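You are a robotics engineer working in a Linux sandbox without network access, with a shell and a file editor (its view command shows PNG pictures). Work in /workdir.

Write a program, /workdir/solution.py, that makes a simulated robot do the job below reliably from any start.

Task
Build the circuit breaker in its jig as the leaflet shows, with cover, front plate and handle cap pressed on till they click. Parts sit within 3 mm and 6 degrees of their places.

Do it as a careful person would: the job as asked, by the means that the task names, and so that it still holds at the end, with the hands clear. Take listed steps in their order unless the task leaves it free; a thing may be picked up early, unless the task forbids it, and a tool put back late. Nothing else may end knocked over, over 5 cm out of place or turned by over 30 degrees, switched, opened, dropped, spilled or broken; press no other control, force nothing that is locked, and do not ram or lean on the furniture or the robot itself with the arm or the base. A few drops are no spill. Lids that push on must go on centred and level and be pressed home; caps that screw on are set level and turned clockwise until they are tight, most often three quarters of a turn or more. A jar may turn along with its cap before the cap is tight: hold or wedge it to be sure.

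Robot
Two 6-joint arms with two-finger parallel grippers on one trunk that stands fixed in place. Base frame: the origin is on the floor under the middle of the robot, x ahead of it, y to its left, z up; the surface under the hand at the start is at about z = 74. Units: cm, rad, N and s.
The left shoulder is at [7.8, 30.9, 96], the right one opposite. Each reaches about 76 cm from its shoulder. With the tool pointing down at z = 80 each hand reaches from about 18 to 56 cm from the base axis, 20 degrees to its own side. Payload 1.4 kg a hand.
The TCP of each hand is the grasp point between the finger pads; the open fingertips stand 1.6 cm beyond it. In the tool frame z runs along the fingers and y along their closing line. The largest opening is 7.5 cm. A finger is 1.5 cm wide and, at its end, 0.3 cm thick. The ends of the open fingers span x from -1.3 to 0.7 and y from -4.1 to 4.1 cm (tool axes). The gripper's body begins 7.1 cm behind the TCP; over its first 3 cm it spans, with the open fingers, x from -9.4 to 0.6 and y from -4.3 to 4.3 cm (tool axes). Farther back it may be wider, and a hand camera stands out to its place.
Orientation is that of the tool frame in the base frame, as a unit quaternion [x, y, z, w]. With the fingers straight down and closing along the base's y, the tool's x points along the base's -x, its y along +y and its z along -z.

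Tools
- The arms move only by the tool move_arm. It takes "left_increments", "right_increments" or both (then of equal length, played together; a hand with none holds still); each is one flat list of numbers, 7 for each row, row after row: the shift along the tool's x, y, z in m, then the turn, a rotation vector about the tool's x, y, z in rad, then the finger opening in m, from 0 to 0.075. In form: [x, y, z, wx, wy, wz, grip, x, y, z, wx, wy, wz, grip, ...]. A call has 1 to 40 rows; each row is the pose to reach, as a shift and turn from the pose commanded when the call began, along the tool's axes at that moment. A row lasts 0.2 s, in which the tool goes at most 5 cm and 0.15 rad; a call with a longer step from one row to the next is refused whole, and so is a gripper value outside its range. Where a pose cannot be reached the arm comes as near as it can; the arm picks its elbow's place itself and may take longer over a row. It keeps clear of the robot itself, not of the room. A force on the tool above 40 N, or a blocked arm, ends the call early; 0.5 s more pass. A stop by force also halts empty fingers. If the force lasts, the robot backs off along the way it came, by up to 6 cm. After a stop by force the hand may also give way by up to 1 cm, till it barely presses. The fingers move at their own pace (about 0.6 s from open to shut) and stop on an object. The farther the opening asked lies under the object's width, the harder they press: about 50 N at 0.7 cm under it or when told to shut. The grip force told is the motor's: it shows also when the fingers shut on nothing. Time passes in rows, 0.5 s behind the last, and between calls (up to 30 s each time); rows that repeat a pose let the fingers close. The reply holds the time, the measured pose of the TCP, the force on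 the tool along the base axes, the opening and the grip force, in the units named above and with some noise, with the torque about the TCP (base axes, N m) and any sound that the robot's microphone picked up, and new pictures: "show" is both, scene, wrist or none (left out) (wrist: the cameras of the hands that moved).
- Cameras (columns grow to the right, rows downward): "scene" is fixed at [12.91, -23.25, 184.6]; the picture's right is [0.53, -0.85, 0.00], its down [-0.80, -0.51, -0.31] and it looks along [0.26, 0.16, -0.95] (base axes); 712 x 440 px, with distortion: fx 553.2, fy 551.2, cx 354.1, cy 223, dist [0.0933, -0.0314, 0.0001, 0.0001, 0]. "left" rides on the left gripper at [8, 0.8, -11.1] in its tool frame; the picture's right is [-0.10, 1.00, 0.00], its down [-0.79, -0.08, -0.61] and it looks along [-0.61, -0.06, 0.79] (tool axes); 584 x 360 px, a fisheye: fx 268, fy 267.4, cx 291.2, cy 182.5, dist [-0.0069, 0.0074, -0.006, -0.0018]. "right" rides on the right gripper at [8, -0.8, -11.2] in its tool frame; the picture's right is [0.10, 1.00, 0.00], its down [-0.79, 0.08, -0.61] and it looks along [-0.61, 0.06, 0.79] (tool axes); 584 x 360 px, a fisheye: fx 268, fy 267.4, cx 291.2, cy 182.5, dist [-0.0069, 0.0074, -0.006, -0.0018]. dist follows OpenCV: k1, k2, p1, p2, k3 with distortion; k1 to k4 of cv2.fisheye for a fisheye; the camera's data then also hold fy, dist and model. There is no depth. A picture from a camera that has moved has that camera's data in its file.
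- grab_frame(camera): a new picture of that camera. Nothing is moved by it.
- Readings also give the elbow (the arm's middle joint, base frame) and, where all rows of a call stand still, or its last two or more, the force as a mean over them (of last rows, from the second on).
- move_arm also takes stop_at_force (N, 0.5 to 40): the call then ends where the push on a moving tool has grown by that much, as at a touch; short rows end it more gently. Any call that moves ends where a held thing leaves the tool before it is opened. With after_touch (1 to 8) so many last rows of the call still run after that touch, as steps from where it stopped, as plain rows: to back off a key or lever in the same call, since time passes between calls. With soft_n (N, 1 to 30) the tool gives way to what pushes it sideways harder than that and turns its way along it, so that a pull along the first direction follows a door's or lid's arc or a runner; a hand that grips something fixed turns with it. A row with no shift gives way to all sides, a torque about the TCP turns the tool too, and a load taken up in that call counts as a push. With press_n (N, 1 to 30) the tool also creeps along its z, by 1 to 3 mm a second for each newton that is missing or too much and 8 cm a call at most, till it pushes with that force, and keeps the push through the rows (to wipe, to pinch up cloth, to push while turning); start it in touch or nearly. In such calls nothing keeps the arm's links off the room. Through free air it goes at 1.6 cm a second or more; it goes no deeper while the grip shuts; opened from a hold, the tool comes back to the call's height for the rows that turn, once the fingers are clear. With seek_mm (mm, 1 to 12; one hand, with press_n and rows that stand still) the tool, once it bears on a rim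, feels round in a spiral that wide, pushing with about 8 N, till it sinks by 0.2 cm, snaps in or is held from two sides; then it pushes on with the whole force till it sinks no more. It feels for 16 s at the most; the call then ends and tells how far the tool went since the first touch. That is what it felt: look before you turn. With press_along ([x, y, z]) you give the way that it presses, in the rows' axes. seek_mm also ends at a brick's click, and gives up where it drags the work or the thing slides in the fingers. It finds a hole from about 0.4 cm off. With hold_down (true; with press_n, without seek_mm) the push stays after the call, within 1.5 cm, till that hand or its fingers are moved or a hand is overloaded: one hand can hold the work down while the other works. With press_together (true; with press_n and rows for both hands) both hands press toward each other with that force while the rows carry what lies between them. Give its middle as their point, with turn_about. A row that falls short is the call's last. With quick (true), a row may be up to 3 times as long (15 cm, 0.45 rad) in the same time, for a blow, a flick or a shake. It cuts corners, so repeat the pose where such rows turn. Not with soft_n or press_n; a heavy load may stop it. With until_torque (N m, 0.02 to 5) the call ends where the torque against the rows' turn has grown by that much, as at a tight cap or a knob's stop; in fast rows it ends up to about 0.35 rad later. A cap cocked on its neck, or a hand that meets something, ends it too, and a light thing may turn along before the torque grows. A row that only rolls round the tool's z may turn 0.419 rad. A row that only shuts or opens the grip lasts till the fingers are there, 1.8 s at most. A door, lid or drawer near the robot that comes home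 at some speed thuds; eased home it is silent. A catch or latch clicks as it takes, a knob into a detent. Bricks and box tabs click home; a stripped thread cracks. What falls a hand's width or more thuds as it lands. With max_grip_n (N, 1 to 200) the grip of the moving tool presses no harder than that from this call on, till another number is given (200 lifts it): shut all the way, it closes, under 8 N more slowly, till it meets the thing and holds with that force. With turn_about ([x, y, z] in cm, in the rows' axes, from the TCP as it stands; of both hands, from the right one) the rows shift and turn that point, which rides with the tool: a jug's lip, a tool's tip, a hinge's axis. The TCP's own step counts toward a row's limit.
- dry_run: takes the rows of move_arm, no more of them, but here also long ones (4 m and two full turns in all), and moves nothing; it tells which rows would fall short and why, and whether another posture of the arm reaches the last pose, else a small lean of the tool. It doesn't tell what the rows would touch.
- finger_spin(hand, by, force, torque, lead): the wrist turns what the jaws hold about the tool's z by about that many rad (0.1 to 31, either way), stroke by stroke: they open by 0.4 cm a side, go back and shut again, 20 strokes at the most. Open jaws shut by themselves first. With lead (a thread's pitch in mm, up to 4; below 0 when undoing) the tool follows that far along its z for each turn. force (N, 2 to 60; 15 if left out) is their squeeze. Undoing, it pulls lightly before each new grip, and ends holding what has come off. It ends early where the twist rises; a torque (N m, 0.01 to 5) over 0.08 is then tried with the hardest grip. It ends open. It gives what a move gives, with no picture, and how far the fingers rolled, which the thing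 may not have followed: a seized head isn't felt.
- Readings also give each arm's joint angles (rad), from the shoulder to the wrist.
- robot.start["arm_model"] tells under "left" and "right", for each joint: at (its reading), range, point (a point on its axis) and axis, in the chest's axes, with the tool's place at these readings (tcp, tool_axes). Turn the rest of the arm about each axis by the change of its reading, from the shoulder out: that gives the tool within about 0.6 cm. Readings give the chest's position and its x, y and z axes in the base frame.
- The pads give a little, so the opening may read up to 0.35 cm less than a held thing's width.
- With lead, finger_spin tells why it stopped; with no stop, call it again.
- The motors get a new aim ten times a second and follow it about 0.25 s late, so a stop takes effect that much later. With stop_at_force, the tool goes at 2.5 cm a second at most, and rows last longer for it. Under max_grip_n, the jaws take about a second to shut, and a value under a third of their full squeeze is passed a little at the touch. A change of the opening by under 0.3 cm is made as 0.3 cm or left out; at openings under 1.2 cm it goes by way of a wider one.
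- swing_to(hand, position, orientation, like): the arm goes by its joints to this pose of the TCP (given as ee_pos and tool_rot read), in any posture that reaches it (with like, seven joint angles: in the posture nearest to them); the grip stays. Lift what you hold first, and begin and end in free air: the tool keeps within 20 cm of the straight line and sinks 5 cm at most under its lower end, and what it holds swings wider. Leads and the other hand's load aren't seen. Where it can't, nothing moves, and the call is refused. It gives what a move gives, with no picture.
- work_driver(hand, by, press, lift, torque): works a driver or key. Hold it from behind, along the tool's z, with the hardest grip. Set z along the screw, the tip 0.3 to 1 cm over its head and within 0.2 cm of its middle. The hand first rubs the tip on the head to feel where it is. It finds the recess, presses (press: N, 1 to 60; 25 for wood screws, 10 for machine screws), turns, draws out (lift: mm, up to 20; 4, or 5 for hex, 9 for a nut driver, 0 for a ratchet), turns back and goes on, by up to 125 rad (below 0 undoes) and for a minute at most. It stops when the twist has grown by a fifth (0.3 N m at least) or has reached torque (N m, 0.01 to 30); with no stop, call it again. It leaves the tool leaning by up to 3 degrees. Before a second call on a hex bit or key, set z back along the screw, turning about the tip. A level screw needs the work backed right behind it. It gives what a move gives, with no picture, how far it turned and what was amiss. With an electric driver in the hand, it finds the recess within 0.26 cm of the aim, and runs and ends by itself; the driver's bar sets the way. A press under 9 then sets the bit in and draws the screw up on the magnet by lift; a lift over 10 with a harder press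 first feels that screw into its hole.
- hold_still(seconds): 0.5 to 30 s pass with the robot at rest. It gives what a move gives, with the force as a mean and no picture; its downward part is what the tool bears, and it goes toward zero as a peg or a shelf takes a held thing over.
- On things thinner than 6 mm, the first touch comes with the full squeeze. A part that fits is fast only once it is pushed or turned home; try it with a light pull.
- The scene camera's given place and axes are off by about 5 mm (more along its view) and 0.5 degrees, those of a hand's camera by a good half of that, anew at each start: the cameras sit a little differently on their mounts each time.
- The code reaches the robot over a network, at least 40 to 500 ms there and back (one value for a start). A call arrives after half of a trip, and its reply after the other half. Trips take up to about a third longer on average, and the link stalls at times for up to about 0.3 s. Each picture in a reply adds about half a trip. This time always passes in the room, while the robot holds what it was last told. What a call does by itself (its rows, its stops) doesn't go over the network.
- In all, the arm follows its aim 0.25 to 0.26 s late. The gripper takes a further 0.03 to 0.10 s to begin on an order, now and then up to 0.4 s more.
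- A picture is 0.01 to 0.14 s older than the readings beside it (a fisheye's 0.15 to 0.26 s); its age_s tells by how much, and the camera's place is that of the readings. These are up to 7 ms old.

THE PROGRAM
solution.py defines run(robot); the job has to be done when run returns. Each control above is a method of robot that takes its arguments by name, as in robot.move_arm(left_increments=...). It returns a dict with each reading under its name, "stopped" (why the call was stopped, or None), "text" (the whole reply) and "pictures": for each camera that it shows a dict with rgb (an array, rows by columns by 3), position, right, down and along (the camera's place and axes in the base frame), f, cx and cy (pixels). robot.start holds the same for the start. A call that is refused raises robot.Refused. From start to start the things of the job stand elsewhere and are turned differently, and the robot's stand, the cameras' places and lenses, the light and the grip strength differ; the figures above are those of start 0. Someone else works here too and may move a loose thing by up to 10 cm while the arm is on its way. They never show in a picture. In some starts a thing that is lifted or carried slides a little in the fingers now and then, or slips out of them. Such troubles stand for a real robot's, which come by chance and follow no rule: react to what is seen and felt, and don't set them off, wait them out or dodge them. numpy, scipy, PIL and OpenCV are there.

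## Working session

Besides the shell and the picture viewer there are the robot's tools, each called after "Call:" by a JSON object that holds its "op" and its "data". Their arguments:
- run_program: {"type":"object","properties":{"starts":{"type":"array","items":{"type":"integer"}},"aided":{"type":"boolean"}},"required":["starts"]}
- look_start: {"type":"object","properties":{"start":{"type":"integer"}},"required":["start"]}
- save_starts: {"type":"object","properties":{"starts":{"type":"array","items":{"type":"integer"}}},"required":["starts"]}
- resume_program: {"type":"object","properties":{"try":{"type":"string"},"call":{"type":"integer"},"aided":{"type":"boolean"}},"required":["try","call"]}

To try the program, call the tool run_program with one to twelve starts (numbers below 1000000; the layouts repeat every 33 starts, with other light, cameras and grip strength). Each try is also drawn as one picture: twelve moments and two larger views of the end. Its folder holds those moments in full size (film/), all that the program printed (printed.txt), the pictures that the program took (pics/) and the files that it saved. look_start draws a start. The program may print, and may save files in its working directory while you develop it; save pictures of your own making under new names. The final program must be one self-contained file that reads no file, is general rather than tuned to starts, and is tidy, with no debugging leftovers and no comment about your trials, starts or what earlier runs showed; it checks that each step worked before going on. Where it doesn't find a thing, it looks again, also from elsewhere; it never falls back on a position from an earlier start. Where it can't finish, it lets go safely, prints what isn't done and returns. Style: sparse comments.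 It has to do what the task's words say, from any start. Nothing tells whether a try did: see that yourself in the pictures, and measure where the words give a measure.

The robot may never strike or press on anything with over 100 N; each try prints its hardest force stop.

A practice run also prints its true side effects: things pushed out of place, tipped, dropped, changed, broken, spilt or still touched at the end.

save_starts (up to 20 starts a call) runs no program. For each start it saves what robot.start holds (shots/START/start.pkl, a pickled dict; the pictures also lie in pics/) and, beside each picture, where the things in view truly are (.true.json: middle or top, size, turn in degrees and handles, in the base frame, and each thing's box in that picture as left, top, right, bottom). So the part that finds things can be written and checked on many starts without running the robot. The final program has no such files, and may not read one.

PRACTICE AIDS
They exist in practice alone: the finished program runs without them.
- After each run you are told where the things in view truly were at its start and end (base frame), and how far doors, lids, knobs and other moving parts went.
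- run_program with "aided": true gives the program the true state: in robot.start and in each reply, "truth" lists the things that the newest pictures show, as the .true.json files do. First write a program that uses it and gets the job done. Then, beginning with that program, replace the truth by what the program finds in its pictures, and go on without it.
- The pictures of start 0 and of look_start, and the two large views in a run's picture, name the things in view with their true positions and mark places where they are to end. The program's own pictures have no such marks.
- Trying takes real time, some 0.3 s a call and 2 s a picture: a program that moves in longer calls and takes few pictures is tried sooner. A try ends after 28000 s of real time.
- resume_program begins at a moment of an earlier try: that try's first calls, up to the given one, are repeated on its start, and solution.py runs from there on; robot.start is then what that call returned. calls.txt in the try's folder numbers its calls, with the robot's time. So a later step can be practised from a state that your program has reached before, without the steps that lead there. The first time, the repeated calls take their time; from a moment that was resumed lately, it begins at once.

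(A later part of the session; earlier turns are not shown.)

View /workdir/v/t158.png

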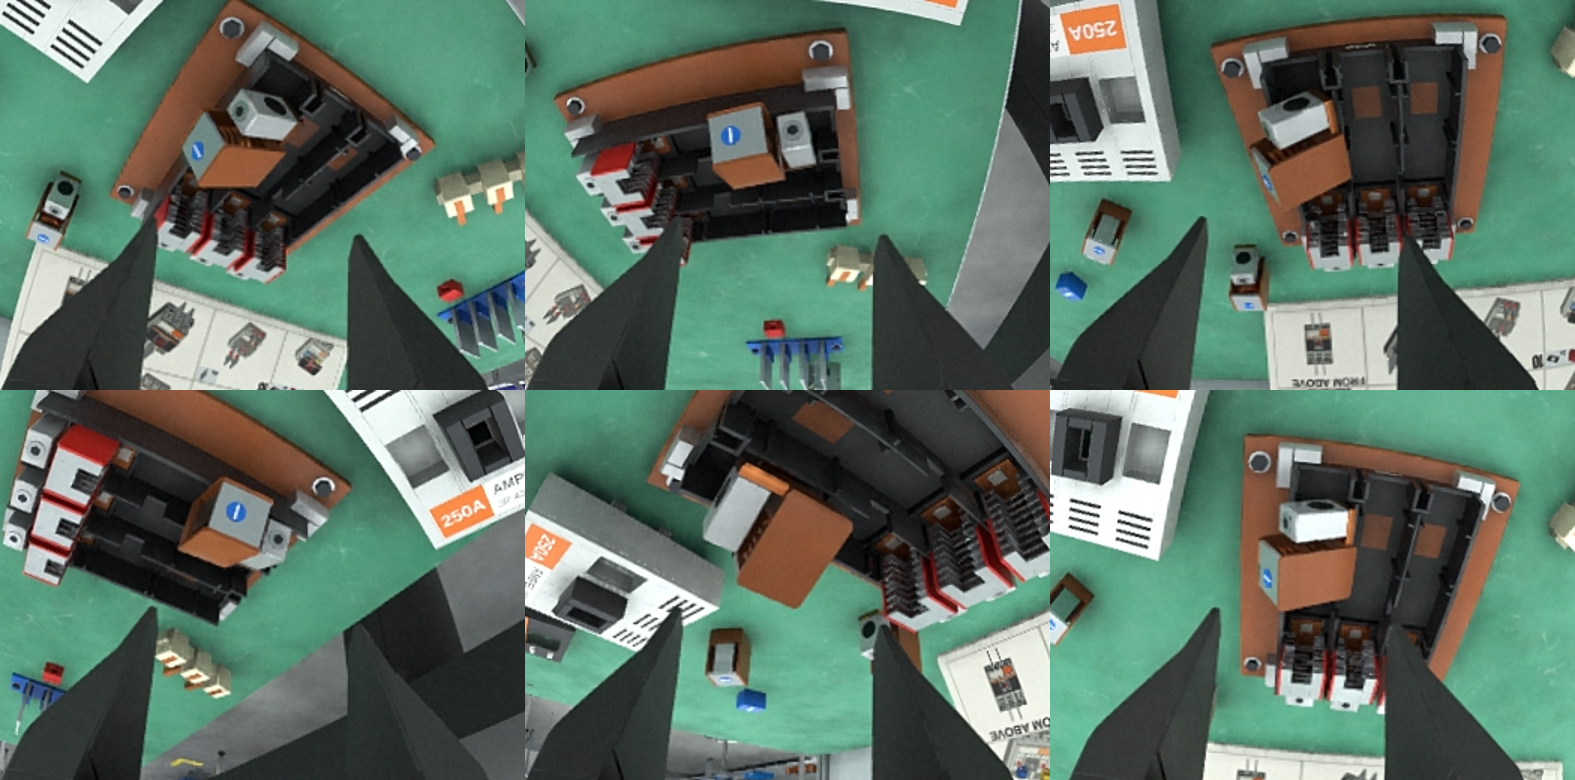

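```bash
cd /workdir; wc -l src/*; diff -rq src src_038; cat src/l_work.py
```

```text
   106 src/a_base.py
   124 src/b_shape.py
   159 src/c_parts.py
   197 src/d_view.py
    81 src/e_chain.py
   195 src/f_arm.py
    84 src/g_relief.py
   177 src/h_world.py
   320 src/i_find.py
   406 src/j_plan.py
   452 src/k_close.py
   414 src/l_work.py
  2715 total


# ---------------------------------------------------------------- taking and putting down

def stand_off(world, plan):
    arm, tool, relief = plan.arm, plan.thing.place @ plan.grasp, world.relief()
    arm.grip = plan.opening
    top = shifted(tool, EZ * (relief.headroom(arm, tool) + 0.7))
    for back in (3, 1.5, 0):
        way = np.array([shifted(top, -tool[:3, 2] * s) for s in np.linspace(0, back, 4)])
        if arm.room(way).min() > 0 and relief.air(arm, way).min() > 0.5:
            break
    return way[-1]


def grab(world, plan):
    arm, thing = plan.arm, plan.thing
    tool, high = thing.place @ plan.grasp, np.inf
    for allowed in (0.3, 0.35, 0.5, 0.6):
        arm.stroke(tool, world.relief().headroom(arm, tool))
        off = untwist(inv(tool) @ arm.tool)  # dev
        say('   at', off[:3], np.degrees(off[3:]), arm.force)
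        before, high = high, arm.tool[2, 3] - tool[2, 3]
        down = high < max(0.7, before - 0.25) and norm(arm.learn(0.7, 0.7)) < allowed
        if down or high > max(0.7, before - 0.25):
            break
    if not down:
        raise Trouble('the fingers do not get down round the %s' % thing.kind.name, thing.middle)
    if plan.grasps is PINCHES:
        arm.lower(shifted(tool, -EZ), 1)
    arm.set_grip(0)
    say('   grip %.2f of %.2f' % (arm.opening, plan.width))
    if not max(plan.width - 0.4, plan.width / 3) < arm.opening < plan.span + 0.3:
        arm.release(plan.opening)
        raise Trouble('the fingers missed the %s' % thing.kind.name, thing.middle)
    world.things.remove(thing)
    for other in filter(is_stray, world.things):
        other.astray |= norm(other.middle - thing.middle) < 8
    arm.held = Held(world, arm, thing, inv(plan.shut @ twist(untwist(inv(tool) @ arm.tool) * (1, 0, 1, 0, 1, 0))))
    arm.held.astray = thing.kind is BARRIER or isinstance(plan.grasps, Makeshifts) or has_toppled(thing)


def fetch(world, plan, wary):
    arm, thing = plan.arm, plan.thing
    near = stand_off(world, plan)
    world.travel(arm, shifted(near, EZ * 2), plan.opening)
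    arm.rehearse(near)
    if is_stray(thing) or type(plan.grasps) is Makeshifts:
        return grab(world, plan)
    view = arm.picture()
    confirm(world, view, thing)
    signs = cap_signs(world, view, thing) if thing.kind is CAP else [0]
    if signs[0] < max(signs) - 0.4:
        thing.sure = False
        raise Trouble('the handle cap lies another way round')
    if wary and intruder(world, view, (thing.place @ plan.grasp)[:3, 3], 7, thing):
        raise Trouble('something stands next to the %s' % thing.kind.name, thing.middle)
    tight = plan.drop or thing.kind is BARRIER and plan.drop == 0
    lean = min(tilt(near @ DOWN) / 40, 1.1) ** 2 if tight else 0  # a leaning hand tends to take a part too deep
    plan.grasp = plan.grasp @ pose(EZ * -arm.overshoot * lean)
    grab(world, plan)
    arm.overshoot = np.clip(arm.overshoot + 0.6 * lean * (inv(plan.shut) - arm.held.place)[2, 3], 0, 0.45)


def hand_over(world, plan):
    """Each hand comes in from its own side; the one that gives keeps still till the other has hold."""
    giver, onward, taker = plan.arm, plan.onward, plan.onward.arm
    offered, away = plan.goal @ inv(giver.held.place), retreat(giver)
    waiting = shifted(plan.goal @ onward.grasp, EZ * 6 - away)
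    world.travel(giver, shifted(offered, away))
    world.drive(taker, waiting, onward.opening)
    giver.slide(offered)
    onward.thing = Thing(BARRIER, giver.tool @ giver.held.place)
    world.things.append(onward.thing)
    try:
        near = stand_off(world, onward)
        taker.slide(near)
        taker.rehearse(near)
        grab(world, onward)
    except Trouble as trouble:
        world.things.remove(onward.thing)
        taker.slide(shifted(taker.tool, EZ * 3))
        taker.slide(waiting)
        raise Trouble(str(trouble))
    giver.release(giver.opening + 1.6)
    giver.slide(giver.tool @ pose(EZ * -5), 1.5)
    giver.slide(shifted(giver.tool, away))


def let_go(world, arm, place, host=None):
    """Opens the fingers as wide as there is room for and takes the hand up. Gives the part and the pose that it was let go at."""
    held, relief = arm.held, world.relief()
    arm.relax()
    tool = arm.tool
    least = np.clip(relief.gap(tool, held.width + 0.4), 0.05, 0.35) - 0.05
    spreads = list(itertools.takewhile(lambda s: relief.gap(tool, held.width + s + 0.4) > least, np.arange(0.3, 2, 0.2)))
    thing = Thing(held.kind, place, host, True)
    thing.home = True if not host or held.kind.clicks and arm.clicked else None
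    world.things.append(thing)
    arm.release(held.width + max(spreads + [0.6]))
    arm.slide(shifted(arm.tool, EZ * (world.relief().headroom(arm, arm.tool) + 1)), 1.2)
    return thing, tool


def put_down(world, arm, goal, wary):
    held, kind = arm.held, arm.held.kind
    tool = goal @ inv(held.place)
    near = shifted(tool, EZ * (world.relief().headroom(arm, tool) + 2.5))
    world.travel(arm, shifted(near, EZ * 2))
    arm.rehearse(near)
    view = arm.picture()
    held.slid(world, view)
    middle = apply(goal, kind.shape.centre)
    if wary and intruder(world, view, middle, kind.shape.radius + 3):
        raise Trouble('the spot for the %s is not free' % kind.name, middle)
    tool = goal @ inv(held.place)
    if arm.room(tool) < -0.1 or world.relief().gap(tool, held.width) < -0.3:
        tool = shifted(near, -EZ * (apply(near @ held.place, kind.shape.points)[:, 2].min() - TABLE))
    arm.stroke(shifted(tool, -EZ * 0.6), near[2, 3] - tool[2, 3] - 1)
    say('   down', (arm.tool @ held.place - goal)[:3, 3], arm.force)
    if arm.tool[2, 3] > tool[2, 3] + (1.6 if held.astray else 0.7):
        raise Trouble('the spot for the %s is not free' % kind.name, middle)
    thing, _ = let_go(world, arm, flattened(kind, arm.tool @ held.place))
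    thing.astray = held.astray


def set_aside(world, arm):
    """Puts what the hand holds on a free spot of the table."""
    kind, relief, now = arm.held.kind, world.relief(), arm.tool @ arm.held.place
    goals = np.array([shifted(turn(EZ, a), spot) @ pose(-apply(rest, kind.shape.centre) * (1, 1, 0)) @ rest
                      for rest in kind.rests for spot in free_spots(world, kind, relief) for a in range(0, 360, 15)])
    tools = goals @ inv(arm.held.place)
    cost = strain(arm, tools, 4) + np.linalg.norm(tools[:, :3, 3] - arm.tool[:3, 3], axis=1) / 30 + DICE.random(len(tools))
    cost += 9 * np.maximum(0.2 - relief.gap(tools, arm.opening + 1.5), 0) - 4 * goals[:, 2, :3] @ now[2, :3]
    put_down(world, arm, goals[np.argmin(cost)], False)


# ---------------------------------------------------------------- fitting a part in

class Doubt:
    """How far a part may truly be from where it is believed to be, narrowed down by where it comes to rest."""

    SPOTS = np.array(list(itertools.product(np.arange(-0.48, 0.5, 0.04), repeat=2)))

    def __init__(self, sight, vague):
        self.errors = (DICE.standard_t(4, (3000, 3)) * 0.05 + DICE.standard_t(3, (3000, 1)) * 0.1 * sight) * vague
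        self.short, self.weights = 0.4 * DICE.random(3000) ** 4, np.ones(3000)

    def passing(self, xy, play, blur):
        off = np.abs(xy[..., None, :] + self.errors[:, :2])
        return 0.9 / (1 + np.exp(np.minimum((off - play) / blur, 30))).prod(-1)

    def aim(self, gates):
        return self.SPOTS[np.argmax(self.passing(self.SPOTS, gates[:, 1:].min(0), 0.03) @ self.weights)]

    def through(self, rest, gates, lowest, highest):
        """Takes in where the part came to rest; gives the chance that it has passed these guides."""
        z, free, held_up = rest[2] + self.errors[:, 2], 1, 0.003
        for level, *play in gates:
            passes = self.passing(rest[:2], play, 0.02)
            held_up, free = held_up + free * (1 - passes) * np.exp(-0.5 * ((z - level) / 0.1) ** 2), free * passes
        down = free * np.exp(-0.5 * ((z - np.clip(z, lowest, highest + self.short)) / 0.1) ** 2)
        self.weights, chance = self.weights * (held_up + down), self.weights @ down
        return chance / self.weights.sum()


def peck(arm, seat, top, levels, depth):
    """Lowers the held part over its seat to that depth under each level, till it is held up. Gives where it has got to."""
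    levels = np.hstack([levels[0]] + [np.linspace(a, b, int((a - b) / (depth + 0.3)) + 2)[1:] for a, b in zip(levels, levels[1:])])
    for k, z in enumerate(levels):
        tool = shifted(seat @ inv(arm.held.place), EZ * z)
        if k:
            arm.lower(tool, levels[k - 1] - z)
        else:
            arm.stroke(tool, top - z)
            arm.learn(0.3)
        off = untwist(inv(seat) @ arm.tool @ arm.held.place)
        say('   peck', off[:3], np.degrees(off[3:]), '%.2f' % z, arm.force, arm.clicked)
        if off[2] > z + 0.56 * depth:
            break
    return off[:3]


def feel_in(world, plan):
    """Brings the held part down into its seat, a little aside each time that it comes to rest on a rim."""
    arm, held, kind, relief = plan.arm, plan.arm.held, plan.thing.kind, world.relief()
    seat, doubt, lag, arm.clicked = world.jig.place @ plan.goal, None, np.zeros(3), False
    tool = seat @ inv(held.place)
    top = max(relief.headroom(arm, tool), kind.gates[0, 0] + 0.6)
    edge_on = kind is BARRIER or abs(tool[0, :3] @ held.sight) > 0.74
    world.travel(arm, shifted(tool, EZ * (top + 2.3)))
    arm.rehearse(shifted(tool, EZ * (top + 0.3)))
    depth = np.clip(arm.give(seat[:3, 3], 2.5), 0.9, 1.7)

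    def hover():
        arm.slide(shifted(arm.tool, EZ * (max(top + 1.5, 5.5) - (arm.tool @ held.place - seat)[2, 3])), 1.5)

    for attempt in range(24):
        moved = not doubt
        if kind is BARRIER:
            hover()
        if attempt % 3 == 1 or not doubt:
            view = arm.picture()
            seen = find_seat(world, view, kind, plan.goal)
            seat = seat @ twist(untwist(inv(seat) @ seen) / 2) if doubt else seen
            moved |= held.slid(world, view)
        if edge_on and moved and kind is not BARRIER:
            hover()
        if edge_on and moved or kind is BARRIER:
            side = side_view(world, arm, plan.goal)
            moved |= bool(side) and measure_held(world, arm, side, plan.goal, seat, 0 if moved else 0.2)
        if moved:
            tool = world.jig.place @ plan.goal @ inv(held.place)
            doubt = Doubt(held.deep * held.sight @ held.place[:3, :3], held.vague)
            drop = max(0.1 - relief.holding(tool, held.width), 0)
            if drop > max(kind.drop + 0.3, kind.gates[-1, 0] / 2) or arm.room(tool) < -0.1:
                raise Trouble('the %s sits badly in the fingers' % kind.name)
            top = max(relief.headroom(arm, tool), kind.gates[0, 0] + 0.6)
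            floor = drop - 0.3 if drop > 0.3 else -depth
            gates = kind.gates[kind.gates[:, 0] > min(floor + 0.25, kind.gates[0, 0] - 0.01)]
        aim = np.r_[doubt.aim(gates), 0] - lag
        miss = peck(arm, seat @ pose(aim), top, sorted({max(z - depth, floor) for z in (*gates[:, 0], 0)}, reverse=True), depth)
        chance = doubt.through(aim + miss, gates, -9 if drop else 0, max(drop, 0.3 * kind.clicks))
        lag += 0.25 * (np.clip(miss, -0.15, 0.15) - lag) * (1, 1, 0)
        say('   aim', aim[:2], 'through %.2f drop %.2f' % (chance, drop))
        if chance > max(0.9 - 0.1 * attempt, 0.5) or arm.clicked and kind.clicks:
            return
    raise Trouble('the %s does not go in' % kind.name)


def push(world, arm, tool, width, forces):
    """Presses with the fingertips on the top of a part, over where they held it."""
    opening, back = arm.grip, arm.tool
    arm.set_grip(width - 1.1)
    arm.stroke(shifted(tool, -EZ * (world.relief().gap(tool, arm.grip) + 0.4)), 2.4)
    arm.press(apply(arm.tool, (0.1, 0, 1.6)), forces)
    arm.slide(back, 1.2)
    arm.set_grip(opening)


def take_back(world, plan, thing, place, grasp):
    """Takes hold again of a part that lies askew in its seat."""
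    again = copy.copy(plan)
    again.thing, again.opening, again.grasp, again.shut = thing, plan.arm.grip, grasp, grasp
    seat, thing.local = thing.local, place
    try:
        grab(world, again)
    finally:
        thing.local = seat


def settle(world, plan, thing, tool, fussy):
    """Sees to it that a part which was let go at that pose is home."""
    arm, kind, back, opening = plan.arm, thing.kind, plan.arm.tool, plan.arm.grip
    for pushes in range(3):
        home, place = sits(world, arm, thing)
        if home and not kind.clicks:
            thing.local = place
            return
        say('   DOES NOT SIT')
        off = np.full(6, 9) if place is None else np.abs(untwist(inv(thing.local) @ place))
        if (off > (1.2, 1.2, 3, 0.3, 0.3, 0.3)).any():
            raise Trouble('the %s is not in its place' % kind.name)
        if norm(arm.tool - back) > 1:
            world.travel(arm, shifted(back, EZ * 2), opening)
            arm.slide(back)
        if pushes == 2 or off[:2].max() > 0.5:
            break
        push(world, arm, tool, plan.width, FIRM if kind.clicks else (8,))
        if kind.clicks and arm.clicked:
            return
    if fussy:
        take_back(world, plan, thing, place, inv(thing.place) @ tool)
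        raise Trouble('the %s does not sit right' % kind.name)
    world.doubts.append('the %s may not be home' % kind.name)


def insert(world, plan, troubles):
    arm, held, kind, seat = plan.arm, plan.arm.held, plan.thing.kind, world.jig.place @ plan.goal
    try:
        feel_in(world, plan)
    except Trouble:
        if not arm.held and norm((arm.tool @ held.place - seat)[:2, 3]) < 4:
            world.things.append(Thing(kind, plan.goal, world.jig, True))
            world.things[-1].home = None
        if arm.held and troubles > 1 and not world.occupant(COVER, COVER.seats[0]):
            for thing in [t for t in world.things if t.host is world.jig]:  # one of them may be in its way
                thing.home = None
        raise
    if kind.clicks and not arm.clicked:
        arm.press(apply(arm.tool @ held.place, kind.shape.centre), FIRM)
        if not arm.clicked and norm((arm.tool @ held.place - seat)[:3, 3]) > 0.8:
            raise Trouble('the %s does not click' % kind.name)
    say('   end', untwist(inv(seat) @ arm.tool @ held.place)[:3])
    thing, tool = let_go(world, arm, plan.goal, world.jig)
    if not thing.home:
        settle(world, plan, thing, tool, troubles < 6)
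        thing.home = True


def empty_hands(world):
    for arm in world.arms:
        if arm.held:
            set_aside(world, arm)


def next_move(world, kind, seat):
    things = [t for t in world.all(kind) if t.host is not world.jig]
    if not things:
        look_everywhere(world, kind)
        raise Trouble('no %s is to be seen' % kind.name)
    for thing in things:
        if thing.astray:
            examine_stray(world, thing)
        if not thing.sure:
            examine(world, thing)
    plan = plan_move(world, things, seat)
    if np.isinf(plan.cost):
        raise Trouble('the %s cannot be taken hold of where it lies' % kind.name, things[0].middle)
    return plan


def carry_out(world, plan, troubles):
    """Does what is left to do of a plan."""
    if not any(arm.held for arm in world.arms):
        fetch(world, plan, troubles < 2)
    if plan.onward and plan.arm.held:
        hand_over(world, plan)
    plan = plan.onward or plan
    if plan.drop is None:
        put_down(world, plan.arm, plan.goal, troubles < 2)
    else:
        insert(world, plan, troubles)
        if plan.thing.kind in ORDER[:ORDER.index(COVER)]:
            check_neighbours(world, plan.arm)


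def put_right(world):
    """Looks after the parts in the jig that may not be home, and takes out one that is not. Gives that move."""
    for thing in [t for t in world.things if t.home is None]:
        recheck(world, thing)
    for thing in [t for t in world.things if not t.home] + [t for t in world.loose() if t.kind is not BARRIER and overlap(t, world.jig)]:
        if thing.astray:
            examine_stray(world, thing)
        plan = cheapest(relay(world, thing, rest=rest) for rest in {0, rest_of(thing.kind, thing.place)})
        if plan.cost > 9:
            plan = cheapest([plan, relay(world, thing, rest=None)])
        if np.isinf(plan.cost):
            world.things.remove(thing)
            raise Trouble('the %s lies askew in the jig, out of reach of the fingers' % thing.kind.name, thing.middle)
        thing.home = None if thing.host else True
        return plan


def advance(world):
    """Brings the next part to its seat, by way of other spots on the table where need be."""
    troubles, spot, plan, left, kind = 0, None, None, len(open_steps(world)), open_steps(world)[0][0]
    for _ in range(26):
        try:
            if spot is not None:
                look_again(world, spot, kind)
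                spot = None
            mark(world, troubles)
            if not any(arm.held and arm.held.kind is BARRIER and arm.held.troubles < 2 for arm in world.arms):
                plan = None
                empty_hands(world)
                world.solve(1)
                plan = put_right(world)
                if not plan and len(open_steps(world)) < left:
                    return
                plan = plan or next_move(world, *open_steps(world)[0])
            say(plan.thing.kind.name, (plan.onward or plan).goal[:3, 3], describe(world, plan))
            carry_out(world, plan, troubles)
        except Trouble as trouble:
            say('TROUBLE', trouble)
            troubles, spot = troubles + 1, trouble.spot
            if troubles > 11:
                raise
            if plan:
                plan.shun()
            for arm in world.arms:
                if arm.held:
                    arm.held.troubles += 1
    raise Trouble('a part cannot be brought to its place')


def clear_away(world):
    for _ in range(4):
        try:
            empty_hands(world)
            for arm in world.arms:
                world.park(arm)
            return
        except Trouble as trouble:
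            print('While clearing away:', trouble)


def open_steps(world):
    return [(kind, seat) for kind in ORDER for seat in kind.seats if not world.all(JIG) or not world.occupant(kind, seat)]


def run(robot):
    world = World(robot)
    try:
        take_stock(world)
        while open_steps(world):
            advance(world)
    except Trouble as trouble:
        print('Stopped: %s. Not fitted: %s.' % (trouble, ', '.join(kind.name for kind, _ in open_steps(world))))
    clear_away(world)
    if world.doubts:
        print('Not sure: %s.' % '; '.join(world.doubts))
    elif not open_steps(world):
        print('The circuit breaker is built.')
```

```bash
cd /workdir; cat src/j_plan.py
```

```text
# ---------------------------------------------------------------- planning a move

PAD = np.array([(x, 0, z) for z in np.arange(1.58, -0.8, -0.1) for x in np.arange(0.55, finger_at(z)[1], -0.1)])
LEANS = [*range(-180, 180, 10), -45, -35, 35, 45]
SPREADS = (0.3, 0.9, 1.5, 2.2)
BENCH = pose((50, 0, TABLE + 20))
DICE = np.random.default_rng(0)


class Grasps:
    """The ways to hold a kind of part: the tool's poses in the part's frame, before and after the fingers shut.

    Askew they reach farther: as they shut they turn the part into line, or tilt a barrier in its slot.
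    """

    def __init__(self, kind, askew, rest):
        found, self.kind = [], kind
        for n, (axes, reluctance, *bounds) in enumerate(kind.holds):
            lo, hi = np.reshape(bounds, (3, 2)).T
            for axis, lean, flip in itertools.product(map('xyz'.index, axes), LEANS, (0, 180)):
                tool = turn(EZ, 90 * (axis == 0)) @ turn(EX, 90 * (axis == 2)) @ turn(EY, lean) @ DOWN @ turn(EZ, flip)
                ticks = [np.linspace(a, b, 2 * int((b - a) / 1.2) + 3) for a, b in zip(lo, hi)]
                ticks[2], ticks[axis] = np.arange(hi[2] - 0.1, lo[2], -0.2), [(lo[axis] + hi[axis]) / 2]
                tips = np.array(list(itertools.product(*ticks)))
                tools = shifted(np.tile(tool, (len(tips), 1, 1)), tips - 1.63 * tool[:3, 2])
                pads = apply(tools, PAD)
                on = ((pads > lo) & (pads < hi)).all(2)
                area = on.sum(1) * 0.01 + 1e-9
                middle = (pads * on[..., None]).sum(1) * 0.01 / area[:, None]
                cost = reluctance + 1.2 / area + 0.3 * np.linalg.norm((middle - kind.balance)[:, :2], axis=1)
                width, across = (hi - lo)[[axis, 1 - axis]]
                span = width + min(across, 3) * abs(np.sin(np.radians(askew)))
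                about = EX if kind is BARRIER else kind.rests[rest][2, :3]
                aside = np.cross(about, np.eye(3)[axis]) * width / 2 * np.tan(np.radians(askew))
                least = np.minimum(*[((pads + s > lo) & (pads + s < hi)).all(2).sum(1) for s in (aside, -aside)]) * 0.01
                for i in np.flatnonzero((area > 0.7) & (least > 0.55) & (on[:, -len(PAD) // 8:].mean(1) < 0.2)):
                    pivot = pose(EZ * 0.75 if kind is BARRIER else middle[i])
                    slanted = pivot @ turn(about, askew) @ inv(pivot) @ tools[i]
                    found.append((slanted, tools[i], width, span, cost[i] + abs(askew) / 10, hash((n, axis, lean, flip))))
        self.poses, self.shut, self.width, self.span, self.cost, self.family = map(np.array, zip(*found))

    @functools.lru_cache(None)
    def lying(self, rest):
        """How much wider than the part the fingers may open round it as it lies (0: they don't fit), and the gap under them."""
        place = BENCH @ self.kind.rests[rest]
        relief, tools, (spread, gap) = Relief([(self.kind.shape, place, 0)]), place @ self.poses, np.zeros((2, len(self.cost)))
        i = np.flatnonzero((tools[:, 2, 2] < -0.3) & (np.abs(tools[:, 2, 1]) < 0.2))
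        gap[i] = relief.gap(tools[i], np.minimum(self.span[i] + SPREADS[0] + 0.2, OPEN))
        i = np.flatnonzero(gap > 0.2)
        for more in SPREADS[1:]:
            i = i[relief.gap(tools[i], np.minimum(self.span[i] + more + 0.2, OPEN)) > 0.2]
            spread[i] = more
        return spread, gap

    def usable(self, rest):
        return self.lying(rest)[0] > 0

    def fitting(self, place, relief, i):
        """For the grasps i of a part that lies there: the cost of how tight it is, and the opening to come with."""
        tools, (own, gap) = place @ self.poses[i], self.lying(rest_of(self.kind, place))
        spread, left = np.zeros(len(i)), np.flatnonzero(own[i] > 0)
        for more in SPREADS:
            left = left[(own[i[left]] >= more) & (relief.gap(tools[left], np.minimum(self.span[i[left]] + more, OPEN)) > 0.2)]
            spread[left] = more
        cost = np.where(spread > 0.5, 0.5 / np.maximum(spread, 0.5) ** 2, np.inf) + 2 * np.maximum(0.6 - gap[i], 0)
        return cost, np.minimum(self.span[i] + spread, OPEN)

    def leaders(self, cost, each=1):
        """The cheapest grasps of each family."""
        order = np.argsort(cost)[:np.isfinite(cost).sum()]
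        return np.array([i for f in np.unique(self.family[order]) for i in order[self.family[order] == f][:each]], int)


class Makeshifts(Grasps):
    """Grasps for a part that has fallen or lies out of the way."""

    def __init__(self, kind, poses, shut, width, span, cost, family):
        self.kind, self.poses, self.shut, self.family = kind, poses, shut, family
        self.width, self.span, self.cost = (values + np.zeros(len(poses)) for values in (width, span, cost))

    def lying(self, rest):
        return np.full(len(self.poses), SPREADS[-1]), np.ones(len(self.poses))


class Pinches(Makeshifts):
    """The ways to take up a barrier that lies flat: by its edges, with the fingertips on the table."""

    def __init__(self):
        ways = itertools.product((0.7, 1.3), (-90, 90), range(-45, 46, 15), (0, 180))
        poses = np.array([pose(EZ * z) @ turn(EX, side + lean) @ turn(EZ, 90) @ DOWN @ turn(EZ, flip) @ pose(EZ * -1.5)
                          for z, side, lean, flip in ways])
        super().__init__(BARRIER, np.vstack([poses, CAPSIZE @ poses]), np.vstack([poses, poses]), 5.5, 5.5, 0, np.arange(2 * len(poses)))

    def fitting(self, place, relief, i):
        cost, opening = super().fitting(shifted(place, EZ * 0.6), relief, i)
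        return np.where((abs(place[2, 0]) < 0.35) & ((place @ self.poses[i])[:, 2, 2] < -0.6), cost, np.inf), opening


class Clutches(Makeshifts):
    """Rough holds from above on a part in whatever attitude: good enough to carry it to the open table."""

    def __init__(self, thing):
        points = apply(thing.place, np.vstack([DICE.dirichlet([0.2] * len(v), 300) @ v for v in thing.kind.shape.solids]))
        balance, found = pose(apply(thing.place, thing.kind.balance)), []
        for yaw, lean, x, z in itertools.product(range(0, 360, 10), range(-45, 46, 15), (-1.4, -0.7, 0, 0.7, 1.4), (-2.6, -1.9, -1.2, -0.5)):
            tool = balance @ turn(EZ, yaw) @ turn(EY, lean) @ DOWN @ pose((x, 0, z))
            own = apply(inv(tool), points)
            own = own[(own[:, 0] > finger_at(own[:, 2])[1] - 0.2) & (own[:, 0] < 0.8) & (own[:, 2] < 1.8)]
            pads = own[(own[:, 0] < 0.5) & (own[:, 2] < 1.2) & (own[:, 2] > -1)]
            if len(pads) > 10 and np.ptp(own[:, 1]) < OPEN - 0.8:
                low, high = own[:, 1].min(), own[:, 1].max()
                aside = pads[pads[:, 1].argmin()] - pads[pads[:, 1].argmax()]
                cost = 1.3 * (high - low) + aside[1] + np.hypot(x, z + 0.7) / 2 + DICE.random() / 3
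                found.append((tool @ pose(EY * (low + high) / 2), high - low, cost, yaw * 100 + lean))
        tools, span, cost, family = map(np.array, zip(*found))
        super().__init__(thing.kind, inv(thing.place) @ tools, inv(thing.place) @ tools, 0.6, span, cost, family)


known_grasps, PINCHES = functools.lru_cache(None)(Grasps), Pinches()


def grasps_of(kind):
    return known_grasps(kind, 0, 0)


def ways_to_take(thing, askew):
    """The grasps for a part as it lies. If it leans, the fingers come level and right it as they shut."""
    if has_fallen(thing):
        return PINCHES
    ways = known_grasps(thing.kind, askew, rest_of(thing.kind, thing.place) if askew else 0)
    if not (thing.host and thing.home):
        pads = thing.place @ ways.poses @ pose(EZ * 0.8)
        closing, rise = pads[:, :3, 1], pads[:, 2:3, 1]
        swing = np.cross(EZ, closing) * np.tan(np.where(abs(rise) < 0.6, rise, 0))
        pads[:, :3, :3] = Rotation.from_rotvec(swing).as_matrix() @ pads[:, :3, :3]
        ways, lying = copy.copy(ways), ways.lying
        ways.poses, ways.lying = inv(thing.place) @ pads @ pose(EZ * -0.8), lying
    return ways


def is_stray(thing):
    return thing.kind is BARRIER and not thing.host


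def has_fallen(thing):
    return is_stray(thing) and (abs(thing.place[2, 1]) > 0.5 or thing.place[2, 2] < -0.5)


def has_toppled(thing):
    """A part that does not stand on its foot is easily misread; it is best stood up and looked at again."""
    return thing.kind is not CAP and rest_of(thing.kind, thing.place) > 0


def rest_of(kind, place):
    return int(np.argmax([rest[2, :3] @ place[2, :3] for rest in kind.rests]))


def strain(arm, tools, rise, fussy=1.0):
    """What it costs to work at these poses and up to that far over them. A stretched arm is unsteady."""
    low, high, lean = arm.aim(tools), arm.aim(shifted(tools, EZ * rise)), tilt(tools @ DOWN)
    room = np.minimum(arm.chain.room(low), arm.chain.room(high))
    awkward = (lean / 45) ** 2 + (lean / 60) ** 6 + 8 * np.maximum(0.8 - np.minimum(low, high)[..., 2], 0) ** 2
    return np.where(room > 0.03, fussy * awkward + 0.03 / np.maximum(room, 0.03), np.inf)


class Plan:
    """One move of a part with one hand: to its seat (goal in the jig, with a drop), to the table or to the other hand (onward)."""

    def __init__(self, cost, thing, arm=None, grasps=None, i=0, opening=0, goal=None, drop=None, onward=None):
        self.cost, self.thing, self.arm, self.opening = cost, thing, arm, opening
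        self.goal, self.drop, self.onward = goal, drop, onward
        if grasps:
            self.grasp, self.shut, self.width, self.span = grasps.poses[i], grasps.shut[i], grasps.width[i], grasps.span[i]
            self.grasps, self.family = grasps, grasps.family[i]

    def shun(self):
        self.grasps.cost[self.grasps.family == self.family] += 0.6


def cheapest(plans):
    return min(plans, key=lambda plan: plan.cost)


def seatings(world, kind, seat):
    """For each arm and each way round: (arm, goal, cost of each grasp, how far each must let the part drop)."""
    grasps, relief, found = grasps_of(kind), world.relief(), []
    for goal, arm in itertools.product(seat @ np.array(kind.turns), world.arms):
        tools = world.jig.place @ goal @ grasps.poses
        cost, drop = np.full((2, len(tools)), np.inf)
        i = np.flatnonzero(grasps.usable(0))
        cost[i] = grasps.cost[i] + strain(arm, tools[i], kind.gates[0, 0] + 3, 5 if kind.clicks else 2)
        i = i[np.isfinite(cost[i])]
        drop[i] = np.maximum(0.15 - relief.holding(tools[i], grasps.width[i]), 0)
        cost[drop > kind.drop + 0.15] = np.inf
        i = np.flatnonzero(np.isfinite(cost))
        worst = np.minimum(*[relief.holding(tools[i] @ pose(EX * s), grasps.width[i]) for s in (-0.25, 0.25)])
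        cost[i] += 2 * np.clip(0.4 - worst - kind.drop, 0, 0.6) + drop[i] + 12 * np.maximum(drop[i] - kind.drop, 0)
        found.append((arm, goal, cost, drop))
    return found


def takings(world, thing, grasps, relief):
    """The cost of each grasp for each arm where the thing lies, and the openings."""
    i = np.flatnonzero(grasps.usable(rest_of(thing.kind, thing.place)))
    cost, opening = np.full((2, len(grasps.cost)), np.inf), np.zeros(len(grasps.cost))
    cost[:, i] = [strain(arm, thing.place @ grasps.poses[i], 2.5) for arm in world.arms]
    i = np.flatnonzero(np.isfinite(cost).any(0))
    tight, opening[i] = grasps.fitting(thing.place, relief, i)
    cost[:, i] += tight
    return dict(zip(world.arms, cost)), opening


def direct(world, thing, seated, askew=0):
    if has_fallen(thing):
        return Plan(np.inf, thing)
    grasps, plans, risk = ways_to_take(thing, askew), [], abs(askew) / 5 + 8 * has_toppled(thing)
    taken, opening = takings(world, thing, grasps, world.relief([thing]))
    for arm, goal, cost, drop in seated:
        i = np.argmin(cost + taken[arm])
        plans.append(Plan(cost[i] + taken[arm][i] + risk, thing, arm, grasps, i, opening[i], goal, drop[i]))
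    return cheapest(plans)


def free_spots(world, kind, relief):
    bare = relief.over(GROUND[..., None, :], relief.fine) >= 0
    clear = np.minimum(cv2.distanceTransform(bare.astype(np.uint8), cv2.DIST_L2, 3) * CELL, world.inland - 1)
    x, y, _ = np.moveaxis(GROUND, -1, 0)
    merit = np.minimum(clear - norm(np.ptp(kind.shape.points, axis=0)[:2]) / 2, 4) - np.hypot(x - 40, y / 2) / 50
    merit[(x < 25) | (x > 58) | (np.abs(y) > 45)], spots = -9, []
    while len(spots) < 16 and merit.max() > 0.6:
        spots.append(GROUND.reshape(-1, 3)[merit.argmax()])
        merit[np.linalg.norm(GROUND - spots[-1], axis=2) < 8] = -9
    return spots


def relay(world, thing, seated=(), rest=0, askew=0, skip=()):
    """The best move to a free spot on the table; with seated, the first of the two that bring the part to its seat.

    With no rest, the part is clutched as it lies and left to settle by itself.
    """
    kind, relief = thing.kind, world.relief([thing, *skip])
    if rest is None:
        grasps, lying = Clutches(thing), pose(r=thing.place[:3, :3])
    else:
        grasps, lying = ways_to_take(thing, askew), kind.rests[rest]
    taken, opening = takings(world, thing, grasps, relief)
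    over = np.cross(lying[:3, :3] @ thing.place[2, :3], EZ)  # a part that is turned over is left to fall the last bit
    tipped = pose(r=rot(over * 0.25)) @ lying
    tipped = shifted(tipped, EZ * (0.8 * (rest is None) - apply(tipped, kind.shape.points)[:, 2].min()))
    spots = np.array([shifted(turn(EZ, a), spot) @ pose(-apply(lying, kind.shape.centre) * (1, 1, 0))
                      for spot in free_spots(world, kind, relief) for a in range(0, 360, 15)]).reshape(-1, 4, 4)

    def legs(ways, options, posture, each):
        found = [(arm, ways.leaders(np.where(ways.usable(rest), cost, np.inf), each), cost) for arm, cost in options]
        return [(arm, ways, posture, i, cost[i] + strain(arm, spots[:, None] @ posture @ ways.shut[i], 2.5))
                for arm, i, cost in found if len(i)]

    def checked(found, k):
        results = []
        for arm, ways, posture, i, cost in found:
            few = np.argsort(cost[k])[:8]
            total = cost[k, few] + ways.fitting(spots[k] @ posture, relief, i[few])[0]
            results.append((total.min(), arm, i[few[total.argmin()]]))
        return min(results, key=lambda r: r[0])

    best = Plan(np.inf, thing)
    first = len(spots) and legs(grasps, [(arm, cost + grasps.cost) for arm, cost in taken.items()], tipped, 2)
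    second = first and legs(grasps_of(kind), [(arm, cost) for arm, _, cost, _ in seated], lying, 1)
    if not first or seated and not second:
        return best
    far = np.linalg.norm(spots[:, :3, 3] - thing.place[:3, 3], axis=1)
    extra = 1 + (far / 100 if seated else DICE.random(len(spots)) + 9 * (far < 8))
    bound = extra + 0.5 * np.min([leg[-1].min(1) for leg in first], 0) + np.min([leg[-1].min(1) for leg in second] or [0], 0)
    for k in np.argsort(bound)[:60]:
        if bound[k] < best.cost:
            cost, arm, i = checked(first, k)
            total = extra[k] + 0.5 * cost + (checked(second, k)[0] if seated else 0)
            if total < best.cost:
                best = Plan(total, thing, arm, grasps, i, opening[i], spots[k] @ tipped)
    return best


def detour(world, thing, seated, askew):
    """A move to a spot from where the part can be brought to its seat in two more; else one that rights it a little."""
    kind, best = thing.kind, Plan(np.inf, thing)
    rests = [k for k in np.argsort([-rest[2, 2] for rest in kind.rests]) if kind.rests[k][2, 2] > thing.place[2, 2] - 0.1]
    for rest in rests:
        for _ in range(6):
            plan = relay(world, thing, rest=rest, askew=askew)
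            if np.isinf(plan.cost):
                break
            onward = relay(world, Thing(kind, plan.goal), seated, skip=[thing]).cost
            plan.cost += min(onward, 20 - 3 * kind.rests[rest][2, 2] - norm((plan.goal - thing.place)[2, :3]))
            best = cheapest([best, plan])
            if best.cost < 6:
                return best
    return best


def stretch(world, thing):
    """A move for a part so far off that only the fingertips of the stretched arm get round its top: it is set nearer."""
    arm, kind, place, opening = world.nearest_arms(thing.middle)[0], thing.kind, thing.place, OPEN - 0.5
    relief, others, points = world.relief(), world.relief([thing]), apply(place, kind.shape.marks)
    top, (x, y, _) = np.r_[thing.middle[:2], points[:, 2].max() - 0.5], thing.middle - arm.chain.base
    bearing = np.degrees(np.arctan2(y, x))
    shifts = np.array([pose(turn(EZ, bearing + a)[:3, 0] * -far) for far in range(16, 2, -1) for a in (0, 20, -20, 40, -40)])
    shifts = shifts[others.over(apply(shifts, points), others.wide) > -0.3]
    for ahead, yaw, lean in itertools.product(np.arange(0.6, -1.4, -0.1), (0, 15, -15, 30, -30), range(45, 66)):
        tool = pose(top) @ turn(EZ, bearing + yaw) @ pose(EX * ahead) @ turn(EY, -lean) @ DOWN @ pose(EZ * -1.63)
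        if len(shifts) and arm.chain.room(arm.aim(tool) + (0, 0, 0.15, 0, 0, 0)) > 0 and relief.gap(tool, opening) > -0.45:
            for shift in shifts[(others.gap(shifts @ tool, opening) > -0.45) & (arm.room(shifts @ tool) > 0)]:
                grasp = (inv(place) @ tool)[None]
                return Plan(30, thing, arm, Makeshifts(kind, grasp, grasp, 0.6, opening, 0, np.zeros(1)), 0, opening, shift @ place)
    return Plan(np.inf, thing)


def extent(tools, opening, way):
    """How far along that way the hand takes up room at each of these poses."""
    own = way @ tools[:, :3, :3]
    return tools[:, :3, 3] @ way + np.maximum((own @ HAND_POINTS.T).max(1) + 1.2, (own @ finger_points(opening).T).max(1) + 0.5)


def retreat(arm):
    return EY * 8 * np.sign(arm.chain.base[1])


def passing(world, thing, askew, taker, goal, cost, drop):
    """The best move of a barrier to the other hand, with a plane between the two hands."""
    giver, relief, best, flat = world.other(taker), world.relief([thing]), Plan(np.inf, thing), has_fallen(thing)
    first, second = ways_to_take(thing, askew), grasps_of(BARRIER)
    taken, opening = takings(world, thing, first, relief)
    i, j = np.flatnonzero(np.isfinite(taken[giver])), np.flatnonzero(np.isfinite(cost))
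    meetings = list(itertools.product((30, 38, 46), (-7, 0, 7), range(-90, 91, 30) if flat else (-25, 0, 25)))
    for bearing in range(0, 360, 90) if len(i) and len(j) else ():
        ways = [(turn(EZ, bearing) @ turn(EY, -rise))[:3, 0] for rise in (0, 8, 16, 30, 40, 45)]
        ends = np.array([extent(first.shut[i], opening[i].max(), way) for way in ways]) - 0.8 * flat
        begins = np.array([-extent(second.poses[j], 2.5, -way) for way in ways])
        borders = np.arange(-2, 7, 0.2)[:, None, None]
        for x, y, yaw in meetings if (ends.min(1) < begins.max(1)).any() else ():
            place = pose((x, y, TABLE + 13)) @ turn(EZ, yaw - bearing - 90 * np.sign(giver.chain.base[1]))
            offered = place @ first.shut[i]
            giving = (first.cost + taken[giver])[i] + strain(giver, offered, 1, 0.2)
            for share in (0, 0.5, 1):
                giving[relief.over(apply(offered, HAND_POINTS[::3]) + share * retreat(giver), relief.wide) < 2] = np.inf
            giving = np.where(ends < borders, giving, np.inf).reshape(-1, len(i))
            taking = np.where(begins > borders, cost[j] + strain(taker, place @ second.poses[j], 6, 0.3), np.inf).reshape(-1, len(j))
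            totals = 2 + abs(yaw) / 100 + giving.min(1) + taking.min(1)
            k = totals.argmin()
            if totals[k] < best.cost:
                a, b = i[giving[k].argmin()], j[taking[k].argmin()]
                onward = Plan(0, thing, taker, second, b, 2.5, goal, drop[b])
                best = Plan(totals[k], thing, giver, first, a, opening[a], place, onward=onward)
    return best


def by_stages(world, things, seated, best):
    """Tries the ways over other spots on the table, and moving a neighbour away, while the best plan is poor."""
    for askew, enough in ((0, 3.2), (15, 7), (-15, 7), (30, 12), (-30, 12)):
        if best.cost > enough:
            best = cheapest([best] + [relay(world, thing, seated, 0, askew) for thing in things])
    for thing in things:
        for askew, enough in ((0, 7), (15, 30), (-15, 30), (30, 30), (-30, 30)):
            if best.cost > enough:
                best = cheapest([best, detour(world, thing, seated, askew)])
        others = [t for t in world.loose() if t is not thing and norm(t.middle - thing.middle) < 20]
        for other in sorted(others, key=lambda t: norm(t.middle - thing.middle)):
            if best.cost > (30 if norm(other.middle - thing.middle) > other.kind.shape.radius + 5 else 7):
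                freed = min(relay(world, thing, seated, 0, askew, [other]).cost for askew in (0, 15, -15))
                if freed + 2 < best.cost:
                    away = relay(world, other, rest=rest_of(other.kind, other.place))
                    away.cost = freed + 1 + away.cost / 2
                    best = cheapest([best, away])
    return best


def by_hands(world, things, seated, best, seat):
    """A barrier changes hands in the air, or comes over from the slot beside its seat. If it has fallen askew, it is laid flat."""
    for askew, enough in ((0, 7), (4, 13), (-4, 13), (7, 20), (-7, 20)):
        if best.cost > enough:
            best = cheapest([best] + [direct(world, thing, seated, askew) for thing in things])
        if best.cost > enough:
            best = cheapest([best] + [passing(world, thing, askew, *seating) for thing in things for seating in seated])
    for thing in filter(is_stray, things):
        if np.isinf(best.cost) and not has_fallen(thing):
            best = relay(world, thing, seated)
        for way in sorted(thing.place @ BARRIER.twins, key=lambda t: t[2, 2] + 0.1 * DICE.random()):
            if np.isinf(best.cost):
                thing.local, thing.astray = way, True
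                best = relay(world, thing, rest=int(np.argmax([rest[2, 1] * way[2, 1] for rest in BARRIER.rests])))
    beside = world.occupant(BARRIER, shifted(seat, EY * POLE))
    return direct(world, beside, seated) if beside and np.isinf(best.cost) else best


def plan_move(world, things, seat):
    """The next move that brings one of these parts nearer to the seat."""
    seated = seatings(world, things[0].kind, seat)
    if not np.isfinite([cost for _, _, cost, _ in seated]).any():
        raise Trouble('its place cannot be reached')
    best = cheapest(direct(world, thing, seated) for thing in things)
    best = by_hands(world, things, seated, best, seat) if things[0].kind is BARRIER else by_stages(world, things, seated, best)
    for last_resort in (functools.partial(relay, rest=None), stretch):
        if np.isinf(best.cost):
            best = cheapest([best] + [last_resort(world, thing) for thing in things if not thing.host])
    return best
```

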